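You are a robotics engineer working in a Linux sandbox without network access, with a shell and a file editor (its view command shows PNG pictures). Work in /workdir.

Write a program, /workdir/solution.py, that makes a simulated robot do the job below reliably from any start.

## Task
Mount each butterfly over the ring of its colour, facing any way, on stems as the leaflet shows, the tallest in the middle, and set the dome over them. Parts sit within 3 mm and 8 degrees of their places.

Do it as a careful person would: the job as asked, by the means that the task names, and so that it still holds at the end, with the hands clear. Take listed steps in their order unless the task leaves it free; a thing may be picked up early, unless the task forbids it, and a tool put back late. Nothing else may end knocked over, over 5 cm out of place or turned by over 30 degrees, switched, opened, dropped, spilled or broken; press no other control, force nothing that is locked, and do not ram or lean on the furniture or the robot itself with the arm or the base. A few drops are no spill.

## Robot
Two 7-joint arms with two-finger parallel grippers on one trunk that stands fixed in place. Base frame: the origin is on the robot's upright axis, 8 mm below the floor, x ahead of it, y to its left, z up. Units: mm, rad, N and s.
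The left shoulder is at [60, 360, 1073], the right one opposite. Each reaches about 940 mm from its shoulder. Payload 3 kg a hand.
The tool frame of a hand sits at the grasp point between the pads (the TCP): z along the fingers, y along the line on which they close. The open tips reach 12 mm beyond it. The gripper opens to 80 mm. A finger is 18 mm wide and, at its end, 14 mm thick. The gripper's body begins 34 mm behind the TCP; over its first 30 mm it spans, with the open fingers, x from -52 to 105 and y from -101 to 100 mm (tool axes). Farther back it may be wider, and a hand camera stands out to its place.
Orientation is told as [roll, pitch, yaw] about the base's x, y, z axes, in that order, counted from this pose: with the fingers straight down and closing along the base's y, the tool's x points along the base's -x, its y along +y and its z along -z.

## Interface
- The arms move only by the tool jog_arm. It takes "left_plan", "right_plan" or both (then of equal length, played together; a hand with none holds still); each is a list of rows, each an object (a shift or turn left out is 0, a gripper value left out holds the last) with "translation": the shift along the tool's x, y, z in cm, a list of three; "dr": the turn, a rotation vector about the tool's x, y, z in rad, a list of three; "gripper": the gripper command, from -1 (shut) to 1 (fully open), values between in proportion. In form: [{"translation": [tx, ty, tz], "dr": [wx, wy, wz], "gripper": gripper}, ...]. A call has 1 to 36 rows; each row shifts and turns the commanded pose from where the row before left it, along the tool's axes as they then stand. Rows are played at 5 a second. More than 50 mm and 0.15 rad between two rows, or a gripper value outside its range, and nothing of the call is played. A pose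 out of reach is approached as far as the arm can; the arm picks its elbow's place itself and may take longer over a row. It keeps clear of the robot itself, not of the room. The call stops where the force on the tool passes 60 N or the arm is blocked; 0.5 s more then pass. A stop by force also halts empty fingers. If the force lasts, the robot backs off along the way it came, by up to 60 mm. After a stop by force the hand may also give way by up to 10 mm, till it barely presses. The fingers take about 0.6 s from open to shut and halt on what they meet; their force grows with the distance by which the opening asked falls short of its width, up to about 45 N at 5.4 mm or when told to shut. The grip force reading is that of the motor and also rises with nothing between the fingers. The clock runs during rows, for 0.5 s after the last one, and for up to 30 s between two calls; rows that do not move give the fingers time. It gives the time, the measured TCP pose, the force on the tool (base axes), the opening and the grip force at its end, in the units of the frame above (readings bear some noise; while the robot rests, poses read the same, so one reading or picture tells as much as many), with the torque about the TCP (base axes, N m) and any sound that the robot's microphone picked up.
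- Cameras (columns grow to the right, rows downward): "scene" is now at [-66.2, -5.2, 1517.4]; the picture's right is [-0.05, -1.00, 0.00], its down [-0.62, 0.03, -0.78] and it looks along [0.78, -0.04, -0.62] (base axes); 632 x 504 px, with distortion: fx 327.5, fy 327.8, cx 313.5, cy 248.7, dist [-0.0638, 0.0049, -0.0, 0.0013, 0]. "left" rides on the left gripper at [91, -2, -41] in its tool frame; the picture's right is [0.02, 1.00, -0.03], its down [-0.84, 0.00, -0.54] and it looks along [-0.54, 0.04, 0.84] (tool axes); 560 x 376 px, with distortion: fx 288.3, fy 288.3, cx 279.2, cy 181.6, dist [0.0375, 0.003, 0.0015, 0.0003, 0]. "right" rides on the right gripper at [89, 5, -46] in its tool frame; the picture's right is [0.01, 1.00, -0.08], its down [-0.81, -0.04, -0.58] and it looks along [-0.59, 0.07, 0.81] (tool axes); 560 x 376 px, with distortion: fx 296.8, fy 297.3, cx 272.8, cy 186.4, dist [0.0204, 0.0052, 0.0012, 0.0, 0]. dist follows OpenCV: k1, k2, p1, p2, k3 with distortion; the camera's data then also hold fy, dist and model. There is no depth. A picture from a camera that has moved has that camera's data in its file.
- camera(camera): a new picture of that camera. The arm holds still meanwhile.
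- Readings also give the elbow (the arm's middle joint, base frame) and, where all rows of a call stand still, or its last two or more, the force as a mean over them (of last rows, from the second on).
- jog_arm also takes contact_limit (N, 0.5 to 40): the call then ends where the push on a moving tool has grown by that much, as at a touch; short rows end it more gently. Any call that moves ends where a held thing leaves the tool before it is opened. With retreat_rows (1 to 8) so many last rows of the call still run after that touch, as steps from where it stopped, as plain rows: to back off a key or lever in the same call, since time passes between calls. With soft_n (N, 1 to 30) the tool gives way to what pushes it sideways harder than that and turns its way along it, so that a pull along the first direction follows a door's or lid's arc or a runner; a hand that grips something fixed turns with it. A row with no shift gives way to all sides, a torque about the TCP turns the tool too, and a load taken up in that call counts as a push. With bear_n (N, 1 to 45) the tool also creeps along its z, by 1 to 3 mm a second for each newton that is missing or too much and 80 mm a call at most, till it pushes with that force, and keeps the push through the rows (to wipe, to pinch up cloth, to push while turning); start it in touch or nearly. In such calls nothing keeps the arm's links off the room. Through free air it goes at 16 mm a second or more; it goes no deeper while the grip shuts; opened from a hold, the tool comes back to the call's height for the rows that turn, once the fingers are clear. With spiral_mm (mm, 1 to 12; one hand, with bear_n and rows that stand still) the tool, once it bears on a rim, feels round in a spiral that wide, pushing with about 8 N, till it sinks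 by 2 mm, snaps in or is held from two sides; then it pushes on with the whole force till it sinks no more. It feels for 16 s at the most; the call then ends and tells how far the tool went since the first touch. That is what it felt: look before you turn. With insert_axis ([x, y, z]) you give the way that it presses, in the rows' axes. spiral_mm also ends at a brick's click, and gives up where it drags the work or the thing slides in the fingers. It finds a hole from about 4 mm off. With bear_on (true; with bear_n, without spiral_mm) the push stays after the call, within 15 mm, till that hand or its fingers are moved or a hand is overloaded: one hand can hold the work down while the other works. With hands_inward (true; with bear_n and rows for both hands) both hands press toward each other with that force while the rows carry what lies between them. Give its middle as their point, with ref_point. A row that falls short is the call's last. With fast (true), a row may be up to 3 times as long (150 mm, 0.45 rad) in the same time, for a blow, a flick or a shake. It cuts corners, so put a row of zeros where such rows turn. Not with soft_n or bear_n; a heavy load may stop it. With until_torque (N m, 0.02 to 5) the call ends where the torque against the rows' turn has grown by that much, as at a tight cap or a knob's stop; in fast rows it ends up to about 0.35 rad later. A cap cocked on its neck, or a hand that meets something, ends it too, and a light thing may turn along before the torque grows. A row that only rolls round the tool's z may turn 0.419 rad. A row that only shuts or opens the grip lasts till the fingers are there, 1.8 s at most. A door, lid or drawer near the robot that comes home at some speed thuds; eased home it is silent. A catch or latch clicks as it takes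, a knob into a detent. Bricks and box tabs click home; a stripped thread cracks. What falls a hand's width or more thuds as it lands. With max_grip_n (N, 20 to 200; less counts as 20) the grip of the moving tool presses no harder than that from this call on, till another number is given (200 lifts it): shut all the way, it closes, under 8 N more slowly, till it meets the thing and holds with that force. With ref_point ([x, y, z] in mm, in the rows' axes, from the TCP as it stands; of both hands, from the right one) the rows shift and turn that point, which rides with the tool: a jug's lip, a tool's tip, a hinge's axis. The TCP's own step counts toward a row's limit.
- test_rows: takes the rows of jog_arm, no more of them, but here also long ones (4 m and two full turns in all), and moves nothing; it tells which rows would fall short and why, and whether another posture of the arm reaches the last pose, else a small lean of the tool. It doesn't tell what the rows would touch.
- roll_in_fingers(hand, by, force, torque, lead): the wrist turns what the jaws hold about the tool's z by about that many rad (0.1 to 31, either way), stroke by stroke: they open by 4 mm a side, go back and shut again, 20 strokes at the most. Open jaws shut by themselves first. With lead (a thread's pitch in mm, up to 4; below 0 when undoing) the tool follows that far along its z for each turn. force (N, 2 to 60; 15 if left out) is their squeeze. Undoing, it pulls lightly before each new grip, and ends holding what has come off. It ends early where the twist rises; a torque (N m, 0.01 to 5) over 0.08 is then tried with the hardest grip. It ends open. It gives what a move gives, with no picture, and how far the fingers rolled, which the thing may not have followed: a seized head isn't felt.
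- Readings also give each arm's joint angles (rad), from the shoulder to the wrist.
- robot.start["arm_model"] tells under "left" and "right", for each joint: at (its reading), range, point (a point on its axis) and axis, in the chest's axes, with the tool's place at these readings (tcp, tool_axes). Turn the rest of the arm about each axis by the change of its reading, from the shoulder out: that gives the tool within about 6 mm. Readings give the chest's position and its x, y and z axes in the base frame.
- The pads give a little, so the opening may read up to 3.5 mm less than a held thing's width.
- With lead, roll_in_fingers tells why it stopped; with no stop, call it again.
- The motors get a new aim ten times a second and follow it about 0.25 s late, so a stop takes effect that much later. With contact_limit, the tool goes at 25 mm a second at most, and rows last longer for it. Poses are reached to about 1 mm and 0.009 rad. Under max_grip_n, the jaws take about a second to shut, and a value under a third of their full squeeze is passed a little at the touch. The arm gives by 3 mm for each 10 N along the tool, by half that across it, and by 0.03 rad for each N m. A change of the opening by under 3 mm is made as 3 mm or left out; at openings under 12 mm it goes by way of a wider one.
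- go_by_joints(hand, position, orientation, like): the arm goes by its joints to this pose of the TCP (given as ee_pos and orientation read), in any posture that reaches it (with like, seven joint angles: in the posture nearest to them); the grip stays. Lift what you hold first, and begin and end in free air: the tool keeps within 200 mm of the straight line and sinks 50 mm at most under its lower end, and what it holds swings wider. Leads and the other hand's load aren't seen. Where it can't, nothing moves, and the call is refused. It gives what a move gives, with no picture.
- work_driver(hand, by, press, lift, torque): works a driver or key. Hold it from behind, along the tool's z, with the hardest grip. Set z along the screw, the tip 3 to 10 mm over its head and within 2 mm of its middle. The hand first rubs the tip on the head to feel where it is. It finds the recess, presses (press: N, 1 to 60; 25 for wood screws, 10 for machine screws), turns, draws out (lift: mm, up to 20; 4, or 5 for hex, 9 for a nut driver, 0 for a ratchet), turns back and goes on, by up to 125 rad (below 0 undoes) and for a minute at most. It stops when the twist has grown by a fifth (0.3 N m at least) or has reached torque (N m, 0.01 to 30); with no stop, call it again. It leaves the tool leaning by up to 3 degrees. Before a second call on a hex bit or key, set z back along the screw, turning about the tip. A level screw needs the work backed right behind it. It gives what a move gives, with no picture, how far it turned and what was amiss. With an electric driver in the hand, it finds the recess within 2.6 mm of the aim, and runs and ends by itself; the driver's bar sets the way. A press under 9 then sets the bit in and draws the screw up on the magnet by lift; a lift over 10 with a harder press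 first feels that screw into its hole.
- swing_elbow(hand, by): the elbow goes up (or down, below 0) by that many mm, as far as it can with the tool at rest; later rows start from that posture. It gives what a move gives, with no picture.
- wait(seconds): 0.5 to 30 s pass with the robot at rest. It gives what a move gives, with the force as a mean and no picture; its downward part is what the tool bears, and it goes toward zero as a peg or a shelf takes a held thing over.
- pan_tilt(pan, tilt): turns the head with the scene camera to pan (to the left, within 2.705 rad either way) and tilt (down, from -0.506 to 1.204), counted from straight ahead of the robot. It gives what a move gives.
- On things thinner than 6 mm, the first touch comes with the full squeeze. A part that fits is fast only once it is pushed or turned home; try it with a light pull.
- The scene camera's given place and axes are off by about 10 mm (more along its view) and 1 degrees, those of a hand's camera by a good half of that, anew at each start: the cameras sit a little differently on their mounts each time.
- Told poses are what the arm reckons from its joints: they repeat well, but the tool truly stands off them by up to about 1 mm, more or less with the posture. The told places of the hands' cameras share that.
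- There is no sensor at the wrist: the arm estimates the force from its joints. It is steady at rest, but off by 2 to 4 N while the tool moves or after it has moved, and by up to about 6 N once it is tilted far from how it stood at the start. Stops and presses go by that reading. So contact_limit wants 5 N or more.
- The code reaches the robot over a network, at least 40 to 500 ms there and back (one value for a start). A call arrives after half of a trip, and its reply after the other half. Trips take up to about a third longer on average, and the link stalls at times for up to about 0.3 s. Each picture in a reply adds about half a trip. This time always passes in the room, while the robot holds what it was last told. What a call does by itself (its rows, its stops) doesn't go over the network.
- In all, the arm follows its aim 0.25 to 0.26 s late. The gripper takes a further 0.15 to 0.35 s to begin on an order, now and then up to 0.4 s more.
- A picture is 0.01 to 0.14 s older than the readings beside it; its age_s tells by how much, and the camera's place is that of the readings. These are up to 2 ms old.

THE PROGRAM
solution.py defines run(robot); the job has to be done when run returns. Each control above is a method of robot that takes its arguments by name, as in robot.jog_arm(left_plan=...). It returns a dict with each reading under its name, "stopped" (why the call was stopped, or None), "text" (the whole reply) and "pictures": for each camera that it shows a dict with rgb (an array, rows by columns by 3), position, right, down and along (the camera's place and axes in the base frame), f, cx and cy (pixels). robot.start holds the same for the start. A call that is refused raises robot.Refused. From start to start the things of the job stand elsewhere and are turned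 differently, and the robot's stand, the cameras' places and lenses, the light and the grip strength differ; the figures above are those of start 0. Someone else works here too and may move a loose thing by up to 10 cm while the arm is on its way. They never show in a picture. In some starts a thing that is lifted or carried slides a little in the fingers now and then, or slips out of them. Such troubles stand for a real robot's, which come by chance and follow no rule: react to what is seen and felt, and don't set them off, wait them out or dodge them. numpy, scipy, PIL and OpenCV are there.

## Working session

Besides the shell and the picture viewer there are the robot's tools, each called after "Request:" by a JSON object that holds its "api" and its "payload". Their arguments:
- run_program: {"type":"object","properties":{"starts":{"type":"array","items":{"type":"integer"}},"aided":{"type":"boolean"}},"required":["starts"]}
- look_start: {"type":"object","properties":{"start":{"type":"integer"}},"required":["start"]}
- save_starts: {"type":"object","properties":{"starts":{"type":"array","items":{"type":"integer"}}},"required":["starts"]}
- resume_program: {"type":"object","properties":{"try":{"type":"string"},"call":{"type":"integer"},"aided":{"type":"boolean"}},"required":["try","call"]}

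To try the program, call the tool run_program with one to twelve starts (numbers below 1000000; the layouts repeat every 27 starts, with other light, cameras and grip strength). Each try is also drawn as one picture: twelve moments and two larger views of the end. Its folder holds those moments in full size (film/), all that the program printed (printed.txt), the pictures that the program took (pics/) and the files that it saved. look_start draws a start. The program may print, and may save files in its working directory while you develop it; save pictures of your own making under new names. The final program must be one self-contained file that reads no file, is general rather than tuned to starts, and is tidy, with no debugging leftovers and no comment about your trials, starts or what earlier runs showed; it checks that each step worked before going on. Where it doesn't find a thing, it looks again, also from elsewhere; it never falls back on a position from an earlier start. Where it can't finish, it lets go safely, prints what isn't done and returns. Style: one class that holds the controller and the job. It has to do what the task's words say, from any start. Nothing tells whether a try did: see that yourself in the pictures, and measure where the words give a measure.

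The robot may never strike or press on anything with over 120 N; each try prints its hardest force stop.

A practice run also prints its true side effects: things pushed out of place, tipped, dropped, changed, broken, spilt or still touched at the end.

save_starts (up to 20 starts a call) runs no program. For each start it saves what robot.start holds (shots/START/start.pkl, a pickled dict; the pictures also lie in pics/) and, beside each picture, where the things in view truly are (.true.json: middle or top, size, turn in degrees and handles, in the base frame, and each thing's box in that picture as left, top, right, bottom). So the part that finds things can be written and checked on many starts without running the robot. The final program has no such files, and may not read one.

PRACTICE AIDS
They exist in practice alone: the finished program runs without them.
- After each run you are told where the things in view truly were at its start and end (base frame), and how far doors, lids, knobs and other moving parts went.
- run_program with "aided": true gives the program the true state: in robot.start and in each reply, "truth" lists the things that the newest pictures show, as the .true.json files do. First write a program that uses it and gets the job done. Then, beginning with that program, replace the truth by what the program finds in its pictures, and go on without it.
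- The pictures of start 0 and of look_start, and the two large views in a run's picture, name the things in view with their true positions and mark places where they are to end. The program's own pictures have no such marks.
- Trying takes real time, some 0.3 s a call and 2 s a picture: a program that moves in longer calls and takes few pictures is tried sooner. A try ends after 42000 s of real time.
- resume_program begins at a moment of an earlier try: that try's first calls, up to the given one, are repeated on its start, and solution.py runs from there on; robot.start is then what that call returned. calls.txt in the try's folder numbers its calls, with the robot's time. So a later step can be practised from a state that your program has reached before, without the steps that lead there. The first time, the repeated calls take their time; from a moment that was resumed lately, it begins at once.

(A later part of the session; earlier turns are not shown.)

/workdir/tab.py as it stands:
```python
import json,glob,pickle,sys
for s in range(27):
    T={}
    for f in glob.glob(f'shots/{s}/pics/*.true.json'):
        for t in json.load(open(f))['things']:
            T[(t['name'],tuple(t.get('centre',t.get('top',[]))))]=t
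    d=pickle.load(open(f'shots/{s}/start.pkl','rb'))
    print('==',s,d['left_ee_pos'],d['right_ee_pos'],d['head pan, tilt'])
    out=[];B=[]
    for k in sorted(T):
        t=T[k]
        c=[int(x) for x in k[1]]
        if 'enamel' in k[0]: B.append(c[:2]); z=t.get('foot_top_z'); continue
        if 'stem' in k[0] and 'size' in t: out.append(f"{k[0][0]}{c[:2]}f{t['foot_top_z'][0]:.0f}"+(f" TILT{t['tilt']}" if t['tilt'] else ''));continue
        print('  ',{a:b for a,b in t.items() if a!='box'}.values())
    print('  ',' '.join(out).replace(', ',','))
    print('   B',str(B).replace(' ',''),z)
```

```bash
cd /workdir; sed -i 's/for s in range(27):/for s in (map(int,sys.argv[1:]) if sys.argv[1:] else range(27)):/' tab.py; python3 tab.py 27 28 42 69 50 77 1000 1001 54321 999999| sed 's/dict_values//; s/\.0//g'; python3 -c "
from PIL import Image
import pickle
W=Image.new('RGB',(1600,1200))
for i,s in enumerate([3,7,10,15]):
    d=pickle.load(open(f'shots/{s}/start.pkl','rb'))
    im=Image.fromarray(d['pictures']['scene']['rgb']).crop((140,90,500,360)).resize((800,600),Image.LANCZOS)
    W.paste(im,((i%2)*800,(i//2)*600))
W.save('pics/a.png')"
```

```text
== 27 [651.2, 108.1, 1167.6] [425.3, -316.7, 1187.2] [-031, 0.668]
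   (['butterfly plinth', [816, 40, 851], [185, 185, 23], -101, 0, [840, 862]])
   (['display dome', [831, 367, 907], [166, 166, 142], 88, 6, [827, 988]])
   m[785,-99]f840 m[808,-378]f840 m[850,-190]f841 s[672,-72]f828 s[834,-272]f841 s[868,-367]f828 t[842,-231]f841
   B [[677,-318],[691,-242],[706,-166],[721,-90],[755,-294],[770,-218],[785,-142]] [847, 870]
== 28 [494.9, 209.8, 1150] [544.5, -253.8, 1173.3] [0.103, 0.482]
   (['butterfly plinth', [817, 149, 843], [193, 193, 24], -100, 0, [831, 855]])
   (['display dome', [820, 467, 902], [173, 173, 147], -112, 7, [815, 990]])
   m[823,-261]f833 m[847,-133]f833 m[855,-91]f833 s[750,-288]f819 s[839,-176]f833 s[881,-226]f819 t[785,275]f831
   B [[676,-226],[690,-146],[705,-67],[720,12],[758,-200],[772,-120],[787,-42]] [839, 863]
== 42 [640.7, 281.2, 1096.3] [556.5, -339.9, 1126] [0.188, 0.696]
   (['butterfly plinth', [665, 183, 836], [195, 195, 24], -87, 0, [824, 848]])
   (['display dome', [621, 462, 899], [176, 176, 150], -65, 0, [824, 973]])
   m[746,-219]f824 m[760,-44]f826 m[765,-132]f826 s[571,-108]f824 s[680,-253]f824 s[761,-274]f809 TILT90 t[736,-86]f824
   B [[602,25],[607,-57],[612,-139],[616,-220],[681,-12],[686,-93],[690,-175]] [832, 856]
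== 69 [479.4, 188.3, 1084.6] [558.6, -293.3, 1085.4] [0.298, 0.595]
   (['butterfly plinth', [665, 183, 836], [195, 195, 24], -87, 0, [824, 848]])
   (['display dome', [621, 462, 899], [176, 176, 150], -65, 0, [824, 973]])
   m[760,-44]f826 m[765,-132]f826 m[770,-219]f826 s[571,-108]f824 s[680,-253]f824 s[768,-278]f809 TILT90 t[736,-86]f824
   B [[602,25],[607,-57],[612,-139],[616,-220],[681,-12],[686,-93],[690,-175]] [832, 856]
== 50 [547.8, 114.3, 1173.8] [488.4, -289.5, 1124.2] [-0.176, 0.819]
   (['butterfly plinth', [791, 27, 835], [181, 181, 22], -100, 0, [824, 847]])
   (['display dome', [891, 319, 891], [163, 163, 139], -11, 6, [810, 972]])
   m[782,-353]f824 m[798,-248]f824 m[829,-198]f826 s[643,-128]f813 s[717,157]f824 s[915,-241]f811 TILT90 t[815,-279]f826
   B [[662,-327],[675,-252],[688,-178],[701,-103],[739,-302],[752,-227],[764,-153]] [832, 854]
== 77 [560.5, 141.2, 1092.6] [485, -278.9, 1123.6] [-0.136, 0.604]
   (['butterfly plinth', [791, 27, 835], [181, 181, 22], -100, 0, [824, 847]])
   (['display dome', [913, 313, 890], [163, 163, 139], -23, 6, [811, 970]])
   m[782,-353]f824 m[798,-247]f824 m[829,-198]f826 s[643,-128]f813 s[717,157]f824 s[943,-237]f811 TILT90 t[815,-278]f826
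   B [[662,-327],[675,-252],[688,-178],[701,-103],[739,-302],[752,-227],[764,-152]] [832, 854]
== 1000 [585.5, 213.4, 1168.5] [628.9, -271, 1096.9] [045, 0.677]
   (['display dome', [819, 467, 902], [173, 173, 147], -112, 7, [815, 989]])
   (['rose face cloth', [702, -509, 822], [[556, -591, 822], [787, -662, 822], [855, -433, 822], [624, -362, 822]], 822, [[787, -662, 822], [855, -433, 822], [624, -362, 822], [556, -591, 822]], 1])
   m[823,-261]f833 m[847,-133]f833 m[855,-91]f833 s[750,-288]f819 s[839,-176]f833 s[881,-226]f819 t[785,275]f831
   B [[676,-226],[690,-146],[705,-67],[720,12],[758,-200],[772,-120],[787,-42]] [839, 863]
== 1001 [594.4, 97, 1101] [478.8, -360.6, 1171.4] [024, 0.682]
   (['butterfly plinth', [795, 66, 838], [188, 188, 23], -104, 0, [827, 850]])
   (['display dome', [794, 281, 899], [170, 170, 144], -4, 0, [827, 971]])
   m[762,-356]f827 m[796,-252]f829 m[817,-170]f829 s[796,-70]f827 s[798,-116]f827 s[810,-361]f815 t[807,-211]f829
   B [[634,-290],[653,-214],[673,-137],[692,-61],[715,-270],[735,-194],[754,-118]] [835, 858]
== 54321 [645.8, 166.3, 1081.9] [521.6, -232.3, 1100.7] [-082, 0.599]
   (['butterfly plinth', [739, 166, 843], [189, 189, 23], -99, 0, [831, 854]])
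   (['display dome', [795, 449, 903], [170, 170, 145], -161, 0, [831, 976]])
   m[609,-1]f831 m[738,-226]f831 m[776,-110]f833 s[745,-140]f831 s[771,-2]f831 s[783,-302]f819 t[782,-68]f833
   B [[611,-205],[623,-127],[635,-49],[647,29],[690,-177],[703,-99],[714,-21]] [839, 862]
== 999999 [563.5, 144, 1144] [461.1, -378.6, 1138.5] [-0.117, 0.532]
   (['butterfly plinth', [816, 41, 851], [185, 185, 23], -101, 0, [840, 862]])
   (['display dome', [830, 370, 907], [166, 166, 142], 88, 6, [827, 988]])
   m[785,-99]f840 m[808,-377]f840 m[850,-190]f841 s[672,-72]f828 s[834,-271]f841 s[868,-367]f828 t[842,-231]f841
   B [[677,-318],[692,-242],[706,-165],[721,-90],[755,-294],[770,-218],[785,-142]] [847, 870]
```

View /workdir/pics/a.png

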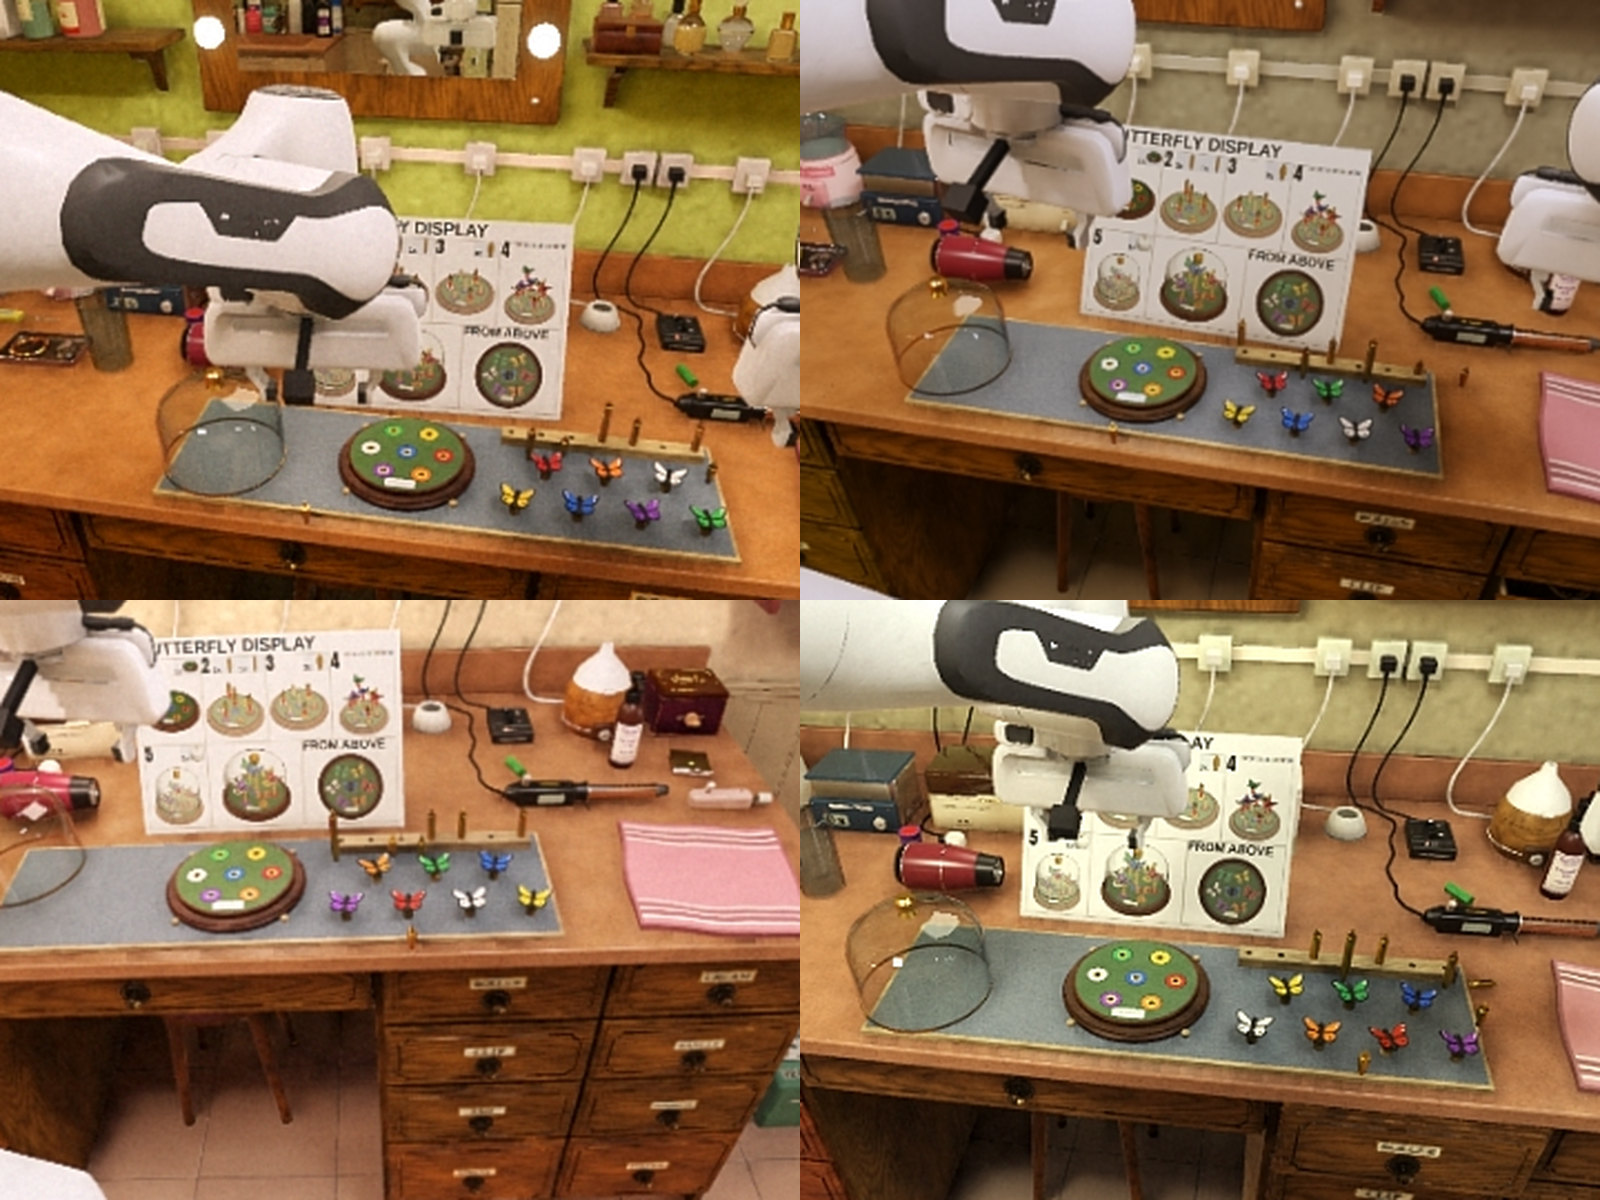

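```bash
cd /workdir; mkdir -p dev; cat > dev/base.py <<'E'
import numpy as np, cv2, pickle, os, time
from scipy.spatial.transform import Rotation as Rot
R0=np.diag([-1.,1.,-1.])
def Rz(a): return Rot.from_rotvec([0,0,a]).as_matrix()
def Ry(a): return Rot.from_rotvec([0,a,0]).as_matrix()
def tool(az,tilt,flip=True):
    return Rz(az)@Ry(-tilt)@Rz(np.pi if flip else 0)@R0
class Base:
    def __init__(s,robot):
        s.r=robot; s.last=robot.start; s.n=0
    def pose(s,h):
        return np.array(s.last[h+'_ee_pos'],float), Rot.from_euler('xyz',s.last[h+'_orientation']).as_matrix()@R0
    def rows(s,p,R,p1,R1,step=45,ang=0.14,grip=None):
        w=Rot.from_matrix(R.T@R1).as_rotvec()
        n=max(1,int(np.ceil(max(np.linalg.norm(p1-p)/step,np.linalg.norm(w)/ang))))
        out=[];d=Rot.from_rotvec(w/n).as_matrix()
        for i in range(n):
            row={'translation':(R.T@(p1-p)/n/10).tolist(),'dr':(w/n).tolist()}
            if grip is not None: row['gripper']=grip
            out.append(row);R=R@d
        return out
    def move(s,h,p1,R1=None,step=45,grip=None,**k):
        p,R=s.pose(h); p1=np.array(p1,float)
        if R1 is None: R1=R
        rows=s.rows(p,R,p1,R1,step,grip=grip)
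        for i in range(0,len(rows),36):
            s.last=s.r.jog_arm(**{h+'_plan':rows[i:i+36]},**k)
        p,R=s.pose(h)
        print(h,'to',p1.round(1),'err',(p-p1).round(1),np.round(Rot.from_matrix(R1@R.T).as_rotvec(),3),s.last['stopped'],'q',s.last[h+'_joint angles'],'F',s.last[h+'_wrist_force'],'t',s.last['clock'],list(s.last.get('pictures',{})))
    def grip(s,h,w,**k):
        s.last=s.r.jog_arm(**{h+'_plan':[{'gripper':w/40-1}]},**k)
        print('grip',w,s.last[h+'_width'],s.last[h+'_finger_force'],s.last[h+'_ee_pos'],s.last[h+'_wrist_force'],s.last['stopped'],s.last['clock'])
    def pic(s,c):
        r=s.r.camera(camera=c); s.last=r
        return r['pictures'][c]
E
cat dev/base.py > solution.py; cat >> solution.py <<'E'
def run(robot):
    b=Base(robot)
    print(os.getcwd(), os.path.exists('/workdir/dev'))
    print([m for m in dir(robot) if not m.startswith('_')])
    b.move('left',[450,560,1150],tool(0,0,False))
    print(b.last['text'])
    b.move('right',[450,-450,1150],tool(0,0,False))
    b.pic('scene')
    print(b.last['text'])
    b.move('left',[660,130,1060],tool(-0.1,0.6,False))
    b.pic('left')
    b.move('left',[740,100,1040],tool(-0.1,0.6,False))
    b.pic('left')
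    b.move('left',[560,250,1120],tool(1.5,0,False))
    b.move('left',[560,250,1120],tool(-0.3,0.3))
    b.move('left',[600,165,980],tool(-0.2,0.55))
    b.pic('left')
    b.move('left',[600,165,900],tool(-0.2,0.55))
    b.pic('left')
    b.move('left',[560,165,1080],tool(-0.2,0.55))
    b.move('left',[600,421,1080],tool(0.0,0.55))
    b.pic('left')
    b.move('left',[520,421,1020],tool(0.0,1.2))
    b.pic('left')
    b.move('left',[450,560,1150],tool(0.3,0.5))
    b.move('right',[500,-300,1150],tool(1.7,0,False))
    b.move('right',[500,-300,1150],tool(0.2,0.5))
    b.move('right',[580,-150,980],tool(0.3,0.55))
    b.pic('right')
    b.move('right',[560,-160,900],tool(0.3,0.55))
    b.pic('right')
    b.move('right',[690,-140,950],tool(0.3,0.55))
    b.pic('right')
    b.move('right',[500,-300,1050],tool(1.7,0,False))
    b.move('right',[420,-200,1000],tool(0.3,0.5,False))
    b.move('right',[470,-170,930],tool(0.3,0.7,False))
    b.pic('right')
    b.move('right',[490,-120,930],tool(0.3,0.9,False))
    b.pic('right')
E
```

```text
(no output)
```

Request:
{"api": "run_program", "payload": {"starts": [21]}}

```text
start 21: the program crashed; ended at 6 s after 3 calls; force stops 0; side effects: none; picture: runs/005_start21/film.png
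truly, at the start (base frame, mm): tall brass stem middle [744.0, -243.0, 882.0], turned 173.0 degrees; enamel butterfly middle [590.0, -60.0, 860.0], turned -95.0 degrees; medium brass stem middle [737.0, -56.0, 873.0], turned 11.0 degrees; enamel butterfly middle [590.0, 17.0, 860.0], turned -98.0 degrees; short brass stem middle [535.0, -186.0, 848.0], turned -91.0 degrees; enamel butterfly middle [664.0, -177.0, 860.0], turned -104.0 degrees; medium brass stem middle [737.0, -98.0, 873.0], turned 133.0 degrees; enamel butterfly middle [663.0, -21.0, 860.0], turned -77.0 degrees; short brass stem middle [766.0, -13.0, 859.0], turned 31.0 degrees; enamel butterfly middle [591.0, -216.0, 860.0], turned -87.0 degrees; medium brass stem middle [737.0, -140.0, 873.0], turned 103.0 degrees; enamel butterfly middle [664.0, -99.0, 860.0], turned -81.0 degrees; short brass stem middle [773.0, -142.0, 848.0], turned -11.0 degrees; enamel butterfly middle [591.0, -139.0, 860.0], turned -83.0 degrees; display dome middle [662.0, 421.0, 912.0], turned -174.0 degrees; butterfly plinth middle [658.0, 165.0, 852.0], turned -90.0 degrees
truly, at the end (base frame, mm): tall brass stem middle [744.0, -243.0, 882.0], turned 173.0 degrees; enamel butterfly middle [590.0, -60.0, 860.0], turned -95.0 degrees; medium brass stem middle [737.0, -56.0, 873.0], turned 11.0 degrees; enamel butterfly middle [590.0, 17.0, 860.0], turned -98.0 degrees; short brass stem middle [535.0, -186.0, 848.0], turned -91.0 degrees; enamel butterfly middle [664.0, -177.0, 860.0], turned -104.0 degrees; medium brass stem middle [737.0, -98.0, 873.0], turned 133.0 degrees; enamel butterfly middle [663.0, -21.0, 860.0], turned -77.0 degrees; short brass stem middle [766.0, -13.0, 859.0], turned 31.0 degrees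; enamel butterfly middle [591.0, -216.0, 860.0], turned -87.0 degrees; medium brass stem middle [737.0, -140.0, 873.0], turned 103.0 degrees; enamel butterfly middle [664.0, -99.0, 860.0], turned -81.0 degrees; short brass stem middle [773.0, -142.0, 848.0], turned -11.0 degrees; enamel butterfly middle [591.0, -139.0, 860.0], turned -83.0 degrees; display dome middle [662.0, 421.0, 912.0], turned -174.0 degrees; rose face cloth middle [667.0, -501.0, 832.0], its own corners [[778.0, -636.0, 832.0], [803.0, -398.0, 832.0], [563.0, -371.0, 832.0], [538.0, -609.0, 832.0]], 100% lying open
/workdir/runs/005_start21 True
['Refused', 'start']
left to [ 450.  560. 1150.] err [ 0.3 -1.2  1. ] [0. 0. 0.] None q [-0.058, -0.408, -0.358, 2.26, -0.147, 1.271, -0.344] F [-1.5, -0.5, 1.2] t 3.6 []
clock: 3.6
left_ee_pos: [450.3, 558.8, 1151.0]
left_orientation: [0.0, 0.0, 0.0]
left_wrist_force: [-1.5, -0.5, 1.2]
left_moment: [0.04, -0.14, -0.11]
left_width: 80.1
left_finger_force: 0.0
left_joint angles: [-0.058, -0.408, -0.358, 2.26, -0.147, 1.271, -0.344]
left_elbow: [4.0, 386.0, 1393.9]
right_ee_pos: [530.0, -245.7, 1112.6]
right_orientation: [0.0, 0.0, 0.0]
right_wrist_force: [0.6, 1.2, 0.8]
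right_moment: [-0.13, -0.04, -0.09]
right_width: 80.1
right_finger_force: 0.1
right_joint angles: [0.103, -0.223, 0.127, 2.208, 0.03, 1.155, 0.215]
right_elbow: [69.0, -349.0, 1399.2]
left joints allow a turn about the tool's z of: [4.189, -2.618]
chest position: [-0.0, 0.0, 1072.9]
chest axes: [[1.0, 0.0, 0.0], [0.0, 1.0, 0.0], [0.0, 0.0, 1.0]]
head pan, tilt: [0.143, 0.703]
right to [ 450. -450. 1150.] err [1.  0.9 0.1] [0. 0. 0.] None q [-0.061, -0.503, -0.138, 2.363, -0.07, 1.278, -0.161] F [1.2, 0.8, 0.2] t 6.0 []
taken
Traceback (most recent call last):
  File "solution.py", line 45, in run
    b.move('left',[660,130,1060],tool(-0.1,0.6,False))
    ~~~~~~^^^^^^^^^^^^^^^^^^^^^^^^^^^^^^^^^^^^^^^^^^^^
  File "solution.py", line 23, in move
    p,R=s.pose(h); p1=np.array(p1,float)
        ~~~~~~^^^
  File "solution.py", line 12, in pose
    return np.array(s.last[h+'_ee_pos'],float), Rot.from_euler('xyz',s.last[h+'_orientation']).as_matrix()@R0
                    ~~~~~~^^^^^^^^^^^^^
KeyError: 'left_ee_pos'
```

```bash
cd /workdir; sed -i 's/r=s.r.camera(camera=c); s.last=r/r=s.r.camera(camera=c); s.rep=r/' dev/base.py solution.py
```

```text
(no output)
```

Request:
{"api": "run_program", "payload": {"starts": [21], "aided": true}}

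```text
start 21: the program ran to its end; ended at 49 s after 33 calls; force stops 0; side effects: none; picture: runs/006_start21/film.png
truly, at the start (base frame, mm): tall brass stem middle [744.0, -243.0, 882.0], turned 173.0 degrees; enamel butterfly middle [590.0, -60.0, 860.0], turned -95.0 degrees; medium brass stem middle [737.0, -56.0, 873.0], turned 11.0 degrees; enamel butterfly middle [590.0, 17.0, 860.0], turned -98.0 degrees; short brass stem middle [535.0, -186.0, 848.0], turned -91.0 degrees; enamel butterfly middle [664.0, -177.0, 860.0], turned -104.0 degrees; medium brass stem middle [737.0, -98.0, 873.0], turned 133.0 degrees; enamel butterfly middle [663.0, -21.0, 860.0], turned -77.0 degrees; short brass stem middle [766.0, -13.0, 859.0], turned 31.0 degrees; enamel butterfly middle [591.0, -216.0, 860.0], turned -87.0 degrees; medium brass stem middle [737.0, -140.0, 873.0], turned 103.0 degrees; enamel butterfly middle [664.0, -99.0, 860.0], turned -81.0 degrees; short brass stem middle [773.0, -142.0, 848.0], turned -11.0 degrees; enamel butterfly middle [591.0, -139.0, 860.0], turned -83.0 degrees; display dome middle [662.0, 421.0, 912.0], turned -174.0 degrees; butterfly plinth middle [658.0, 165.0, 852.0], turned -90.0 degrees
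truly, at the end (base frame, mm): tall brass stem middle [744.0, -243.0, 882.0], turned 173.0 degrees; enamel butterfly middle [590.0, -60.0, 860.0], turned -95.0 degrees; medium brass stem middle [737.0, -56.0, 873.0], turned 11.0 degrees; enamel butterfly middle [590.0, 17.0, 860.0], turned -98.0 degrees; short brass stem middle [535.0, -186.0, 848.0], turned -91.0 degrees; enamel butterfly middle [664.0, -177.0, 860.0], turned -104.0 degrees; medium brass stem middle [737.0, -98.0, 873.0], turned 133.0 degrees; enamel butterfly middle [663.0, -21.0, 860.0], turned -77.0 degrees; short brass stem middle [766.0, -13.0, 859.0], turned 31.0 degrees; enamel butterfly middle [591.0, -216.0, 860.0], turned -87.0 degrees; medium brass stem middle [737.0, -140.0, 873.0], turned 103.0 degrees; enamel butterfly middle [664.0, -99.0, 860.0], turned -81.0 degrees; short brass stem middle [773.0, -142.0, 848.0], turned -11.0 degrees; enamel butterfly middle [591.0, -139.0, 860.0], turned -83.0 degrees; display dome middle [662.0, 421.0, 912.0], turned -174.0 degrees; roller drawer middle [673.0, -190.0, 708.0], slid to 0.0 (shut 0.0, open 240.0)
truly, parts that move: roller drawer slides from 0 (shut) to 240 (open) mm: 0 at the start, 0 to 0 on the way, 0 at the end
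 0.11 ] None q [-1.707, -1.723, 0.941, 2.203, 1.583, 2.033, 2.072] F [0.8, 0.1, 1.3] t 18.3 []
left to [600. 165. 980.] err [-39.6  84.8 137.4] [-0.099 -0.257  0.207] None q [-1.7, -1.726, 0.946, 2.206, 1.587, 2.03, 2.073] F [-0.2, 0.3, 2.6] t 19.2 []
left to [600. 165. 900.] err [-38.1  83.7 208. ] [-0.096 -0.241  0.214] None q [-1.67, -1.724, 0.976, 2.231, 1.6, 1.99, 2.072] F [-1.4, 1.1, 2.4] t 20.4 []
left to [ 560.  165. 1080.] err [ 2.1 83.7 27.9] [-0.098 -0.24   0.213] None q [-1.67, -1.724, 0.976, 2.231, 1.6, 1.99, 2.072] F [-1.2, 1.0, 2.3] t 21.5 []
left to [ 600.  421. 1080.] err [ -31.8 -138.5   21.9] [-0.058 -0.2    0.344] None q [-1.689, -1.719, 1.005, 2.281, 1.632, 1.925, 2.073] F [-1.0, 0.6, -0.4] t 22.4 []
left to [ 520.  421. 1020.] err [-0.4 -0.2  0.3] [-0.002  0.001  0.002] None q [-1.339, -1.424, 1.489, 2.873, 2.667, 1.063, 1.637] F [0.8, -2.0, 2.6] t 25.5 []
left to [ 450.  560. 1150.] err [ 0.1  0.2 -0.3] [-0.001 -0.001 -0.002] None q [-1.927, -1.414, 0.904, 2.51, 1.372, 1.578, 2.068] F [0.7, 1.0, -0.2] t 27.8 []
right to [ 500. -300. 1150.] err [-0.3 -0.1 -0.3] [-0.     0.002 -0.002] None q [0.36, -0.372, -0.195, 2.251, -0.075, 1.255, -1.501] F [0.2, -0.1, -0.5] t 31.1 []
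right to [ 500. -300. 1150.] err [ 0.  -0.1 -0.2] [ 0.006 -0.002  0.004] None q [0.618, -0.681, -0.461, 2.608, -0.443, 0.693, -2.887] F [1.0, -1.5, 0.9] t 34.3 []
right to [ 580. -150.  980.] err [-1.2  0.1  1. ] [-0.003  0.002  0.   ] None q [0.833, 0.047, -0.48, 2.508, -0.243, 0.04, -2.84] F [1.4, -1.7, 1.0] t 36.2 []
right to [ 560. -160.  900.] err [0.  0.4 0. ] [-0.003  0.004 -0.001] None q [0.723, 0.23, -0.37, 2.578, -0.199, -0.209, -2.852] F [1.7, -0.8, 2.0] t 37.6 []
right to [ 690. -140.  950.] err [ 1.1  0.7 -0.6] [ 0.001 -0.009 -0.003] None q [0.319, 0.365, 0.005, 2.131, -0.113, 0.106, -3.009] F [0.8, -1.2, -0.3] t 39.3 []
right to [ 500. -300. 1050.] err [-1.4  0.4 -0.8] [0.002 0.007 0.002] None q [0.515, -0.312, -0.361, 2.447, -0.136, 0.986, -1.456] F [1.8, 1.5, 0.5] t 43.1 []
right to [ 420. -200. 1000.] err [ 0.6 -0.5  0.5] [-0.004 -0.003  0.003] None q [0.265, -0.532, 0.218, 2.985, 0.134, 0.188, 0.059] F [1.3, -1.2, 1.1] t 45.9 []
right to [ 470. -170.  930.] err [-0.3  0.8 -0.4] [ 0.005 -0.003 -0.002] None q [-0.264, 0.038, 0.873, 2.878, 0.487, -0.487, -0.222] F [1.0, -0.8, 2.2] t 47.5 []
right to [ 490. -120.  930.] err [-15.4 -36.7   1. ] [ 0.048 -0.145 -0.001] None q [0.129, 0.084, 0.504, 2.855, 0.487, -0.567, -0.202] F [1.7, -2.5, 0.3] t 49.0 []
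```

```bash
cd /workdir; cat runs/006_start21/printed.txt | tail -22 | head -9; ls runs/006_start21 runs/006_start21/pics runs/006_start21/film; head -5 runs/006_start21/calls.txt; cat > dev/mont.py <<'E'
import sys
from PIL import Image, ImageDraw
# usage: mont.py out cols scale files...
out,cols,sc=sys.argv[1],int(sys.argv[2]),float(sys.argv[3]); fs=sys.argv[4:]
ims=[Image.open(f).convert('RGB') for f in fs]
ims=[i.resize((int(i.width*sc),int(i.height*sc)),Image.LANCZOS) for i in ims]
w=max(i.width for i in ims);h=max(i.height for i in ims)
W=Image.new('RGB',(w*cols,h*((len(ims)+cols-1)//cols)))
for k,i in enumerate(ims):
    ImageDraw.Draw(i).text((3,3),'/'.join(fs[k].split('/')[-3:]),fill=(0,255,255))
    W.paste(i,((k%cols)*w,(k//cols)*h))
W.save(out)
E
```

```text
chest position: [0.1, 0.2, 1072.9]
chest axes: [[1.0, -0.0001, -0.0001], [0.0001, 1.0, -0.0002], [0.0001, 0.0002, 1.0]]
head pan, tilt: [0.143, 0.703]
left to [ 660.  130. 1060.] err [-1.2  2.   0.8] [0.002 0.002 0.004] None q [0.197, 0.099, 0.152, 2.18, -0.504, 0.311, 0.677] F [0.0, -0.8, 2.5] t 9.2 []
left to [ 740.  100. 1040.] err [ 0.  -0.6 -0.2] [-0.    -0.    -0.004] None q [0.234, 0.37, 0.138, 1.85, -0.531, 0.384, 0.689] F [-0.4, -0.9, 2.8] t 11.4 []
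left to [ 560.  250. 1120.] err [-0.5 -0.9  0.3] [0.    0.004 0.002] None q [0.195, -0.143, 0.023, 2.107, 0.003, 1.176, 1.712] F [1.5, -1.4, 2.0] t 14.9 []
left to [ 560.  250. 1120.] err [ 0.6  0.8 -0.2] [-0.025 -0.016  0.11 ] None q [-1.707, -1.723, 0.941, 2.203, 1.583, 2.033, 2.072] F [0.8, 0.1, 1.3] t 18.3 []
left to [600. 165. 980.] err [-39.6  84.8 137.4] [-0.099 -0.257  0.207] None q [-1.7, -1.726, 0.946, 2.206, 1.587, 2.03, 2.073] F [-0.2, 0.3, 2.6] t 19.2 []
left to [600. 165. 900.] err [-38.1  83.7 208. ] [-0.096 -0.241  0.214] None q [-1.67, -1.724, 0.976, 2.231, 1.6, 1.99, 2.072] F [-1.4, 1.1, 2.4] t 20.4 []
runs/006_start21:
calls.txt
film
film.png
pics
printed.txt
solution.py

runs/006_start21/film:
00_0s.png
01_5s.png
02_5s.png
03_11s.png
04_18s.png
05_25s.png
06_25s.png
07_31s.png
08_36s.png
09_43s.png
10_49s.png
11_49s.png

runs/006_start21/pics:
000_left.json
000_left.png
000_right.json
000_right.png
000_scene.json
000_scene.png
004_scene.json
004_scene.png
006_left.json
006_left.png
009_left.json
009_left.png
014_left.json
014_left.png
016_left.json
016_left.png
019_left.json
019_left.png
022_left.json
022_left.png
029_right.json
029_right.png
031_right.json
031_right.png
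033_right.json
033_right.png
038_right.json
038_right.png
041_right.json
041_right.png
1 3.6 s jog_arm
2 5.3 s jog_arm
3 5.5 s camera
4 9.2 s jog_arm
5 9.4 s camera
```

View /workdir/runs/006_start21/film.png

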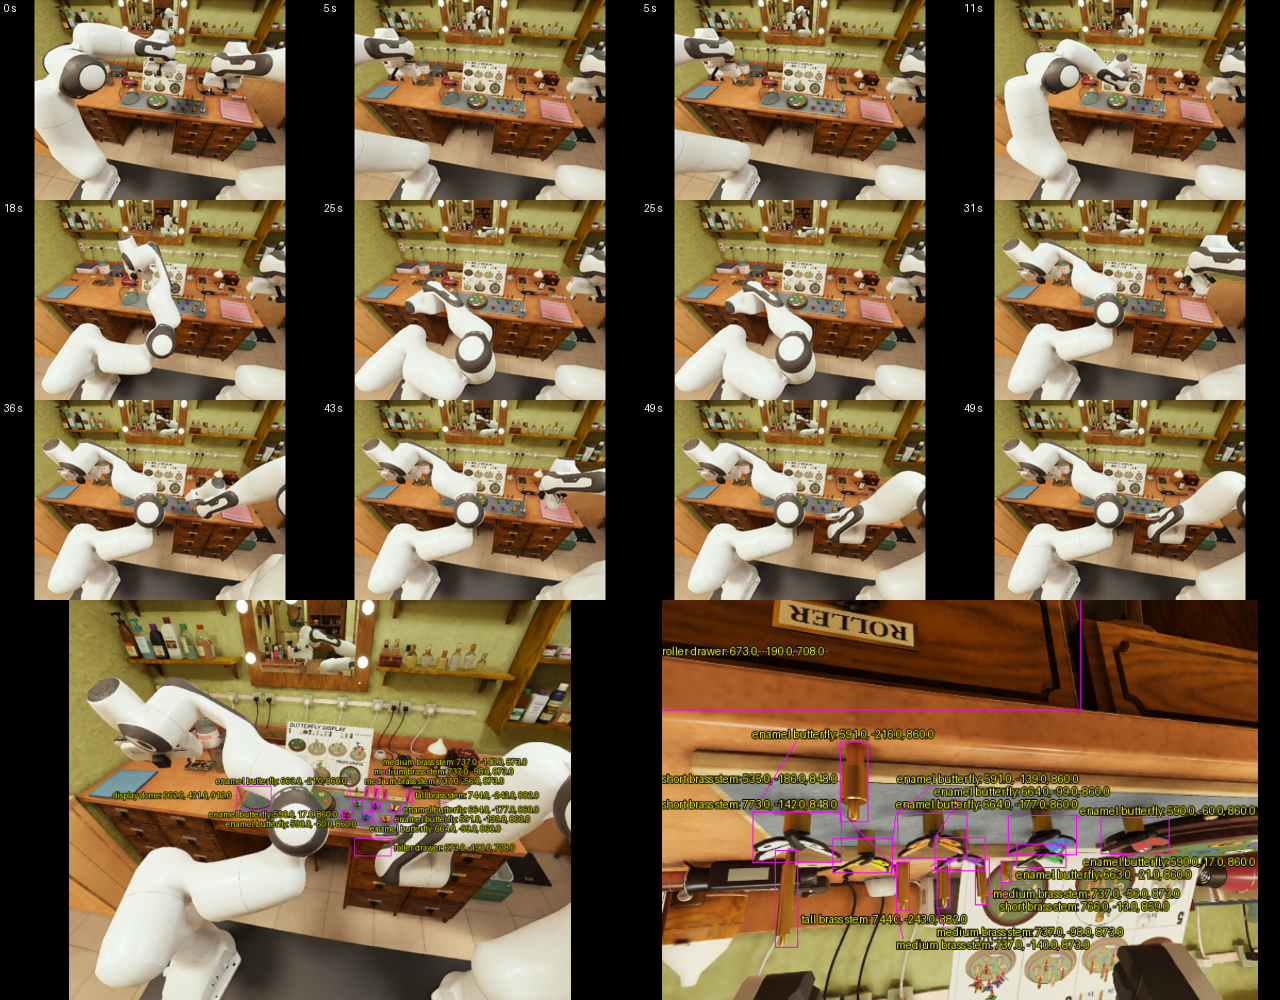

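```bash
cd /workdir; P=runs/006_start21/pics; python3 -c "
from PIL import Image
Image.open('$P/009_left.png').rotate(180).resize((1400,940),Image.LANCZOS).save('pics/a.png')"; python3 dev/mont.py pics/b.png 2 1.4 $P/029_right.png $P/031_right.png $P/033_right.png $P/038_right.png $P/041_right.png $P/022_left.png
```

```text
(no output)
```

View /workdir/pics/a.png

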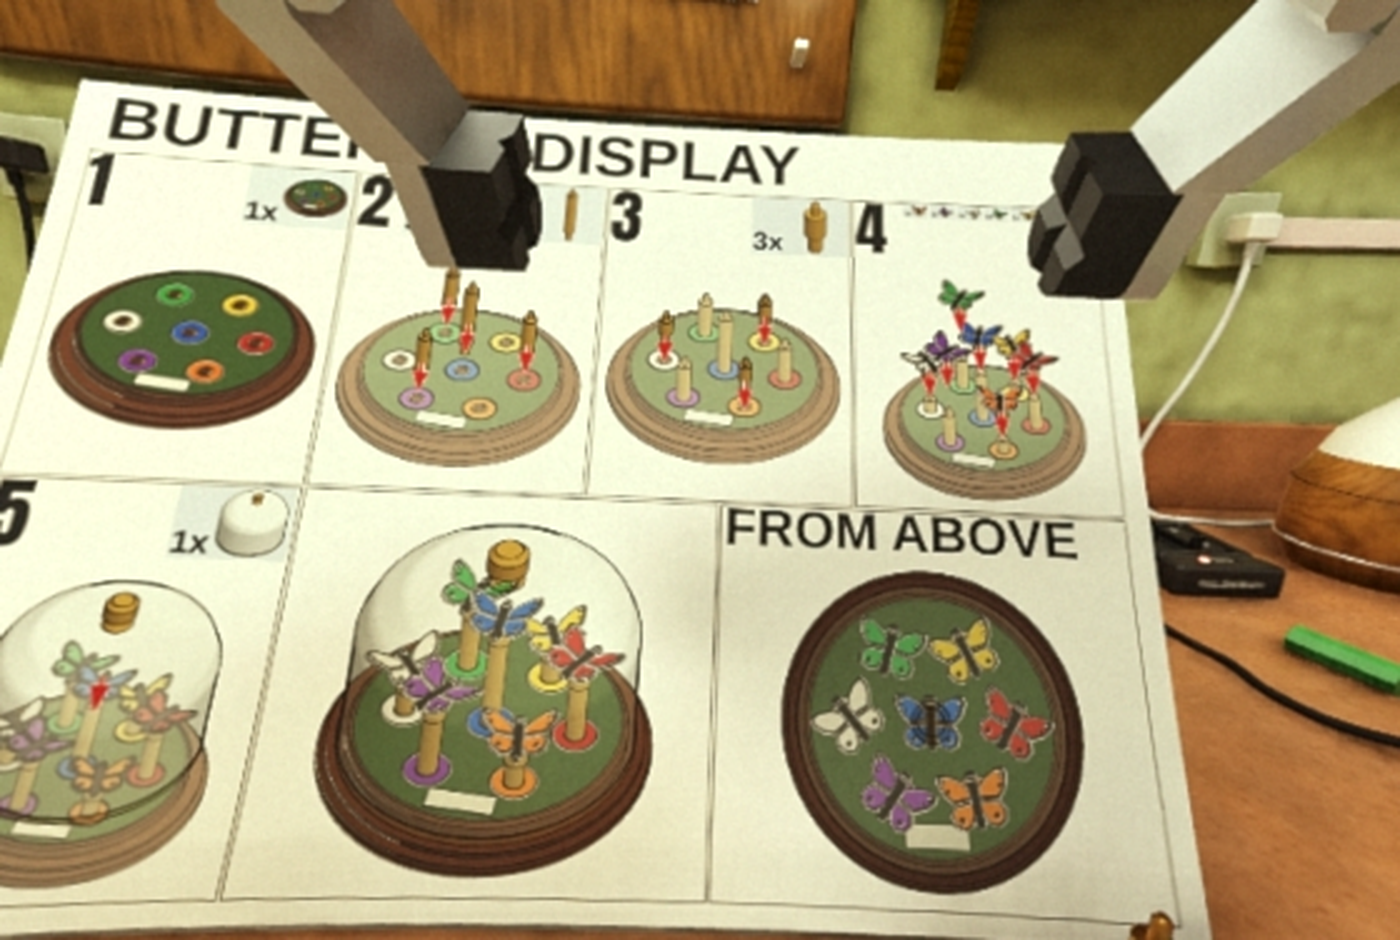

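View /workdir/pics/b.png

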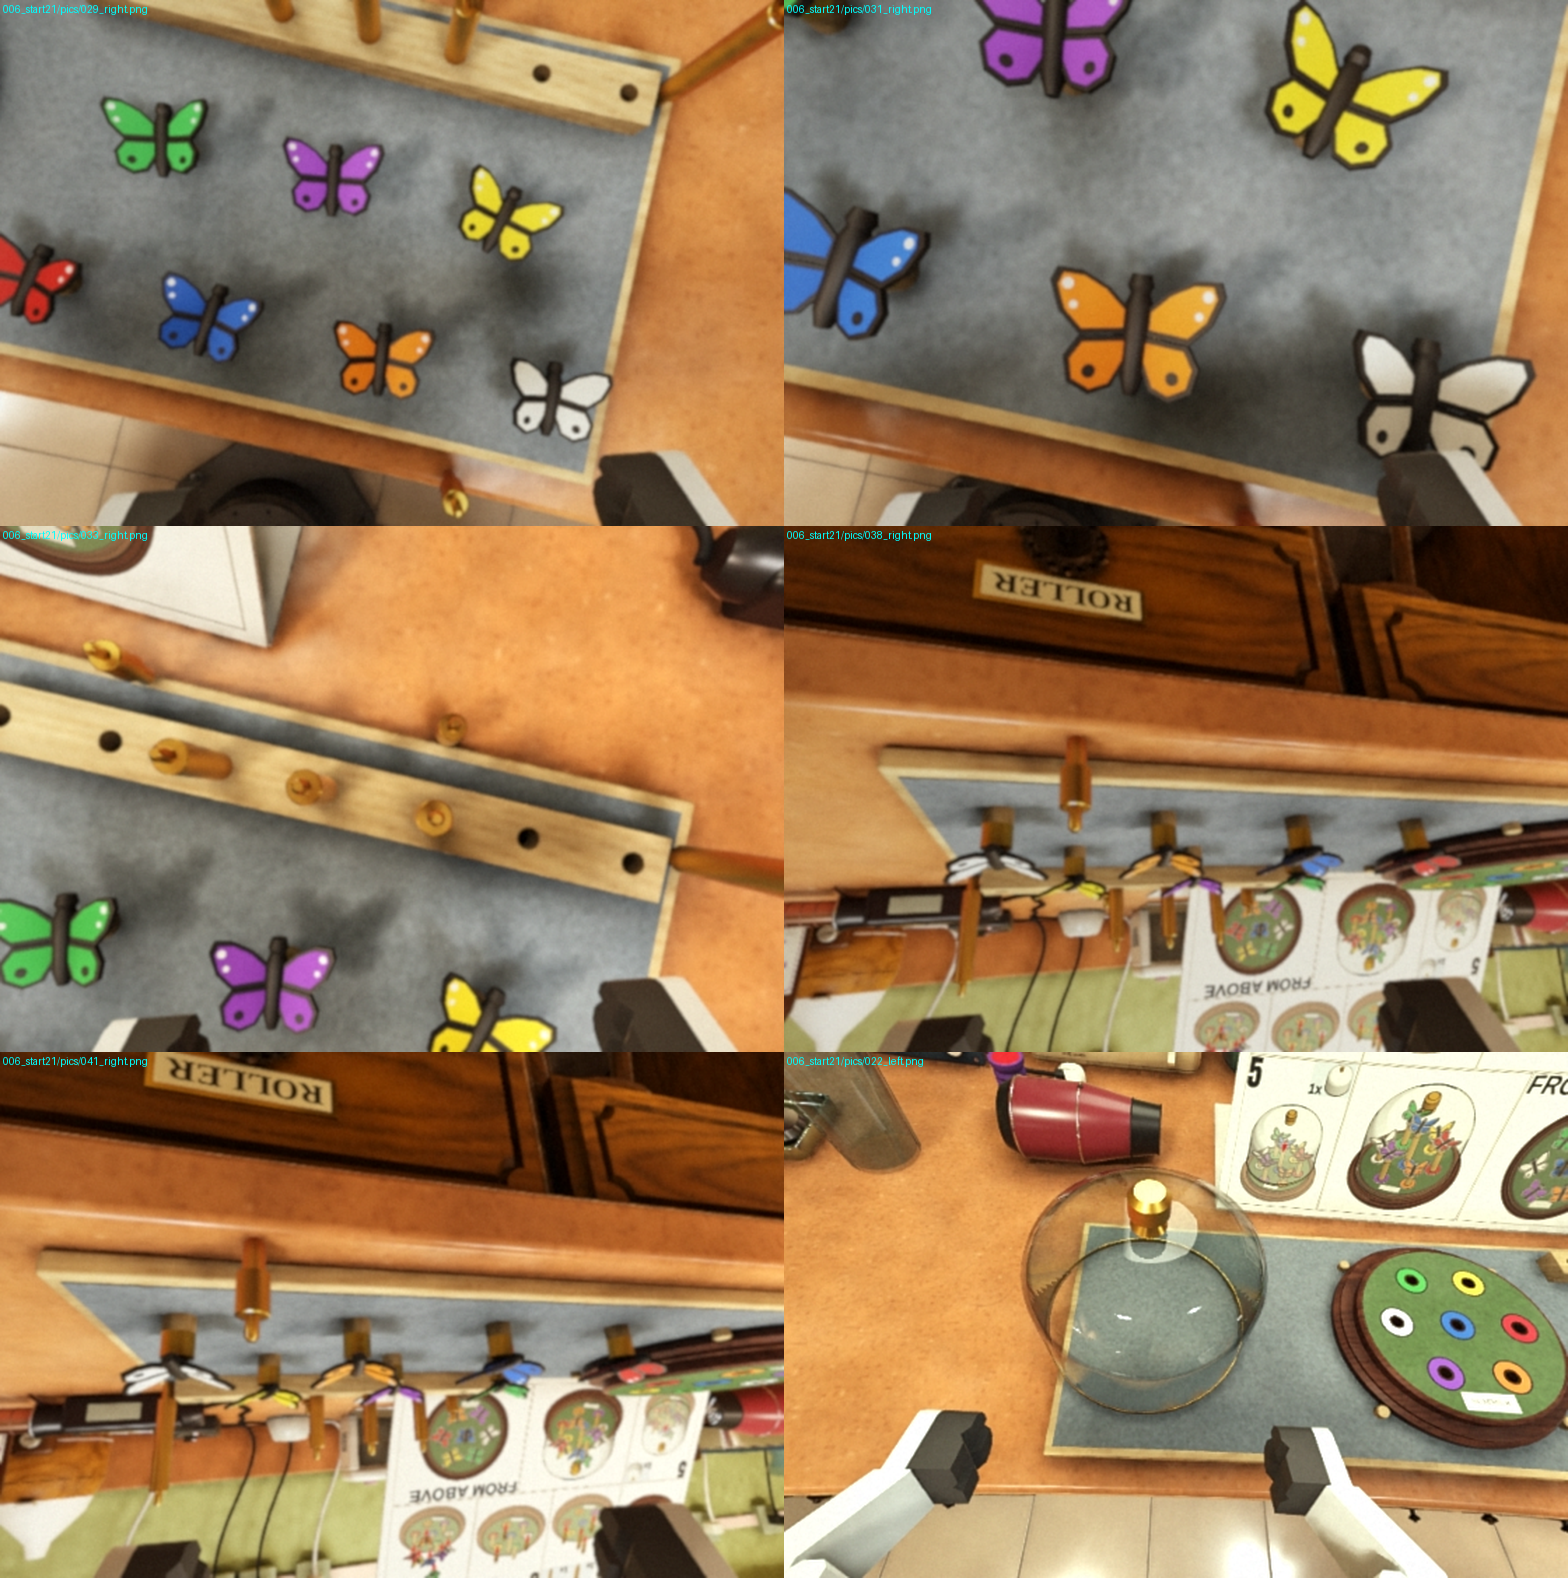

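```bash
cd /workdir; P=runs/006_start21/pics; python3 -c "
from PIL import Image
a=Image.open('$P/041_right.png').crop((70,110,400,290)).rotate(180).resize((1650,900),Image.BICUBIC).save('pics/a.png')"; cat $P/041_right.json
```

```text
{"position": [387.4, -182.3, 905.0], "right": [-0.2972, 0.9521, 0.0726], "down": [0.311, 0.0246, 0.9501], "along": [0.9027, 0.3049, -0.3034], "f": 318.9, "cx": 285.3, "cy": 189.3, "fy": 319.9, "dist": [0.0572, -0.0156, 0.0009, -0.0007, 0], "model": "radial", "age_s": 0.031}
```

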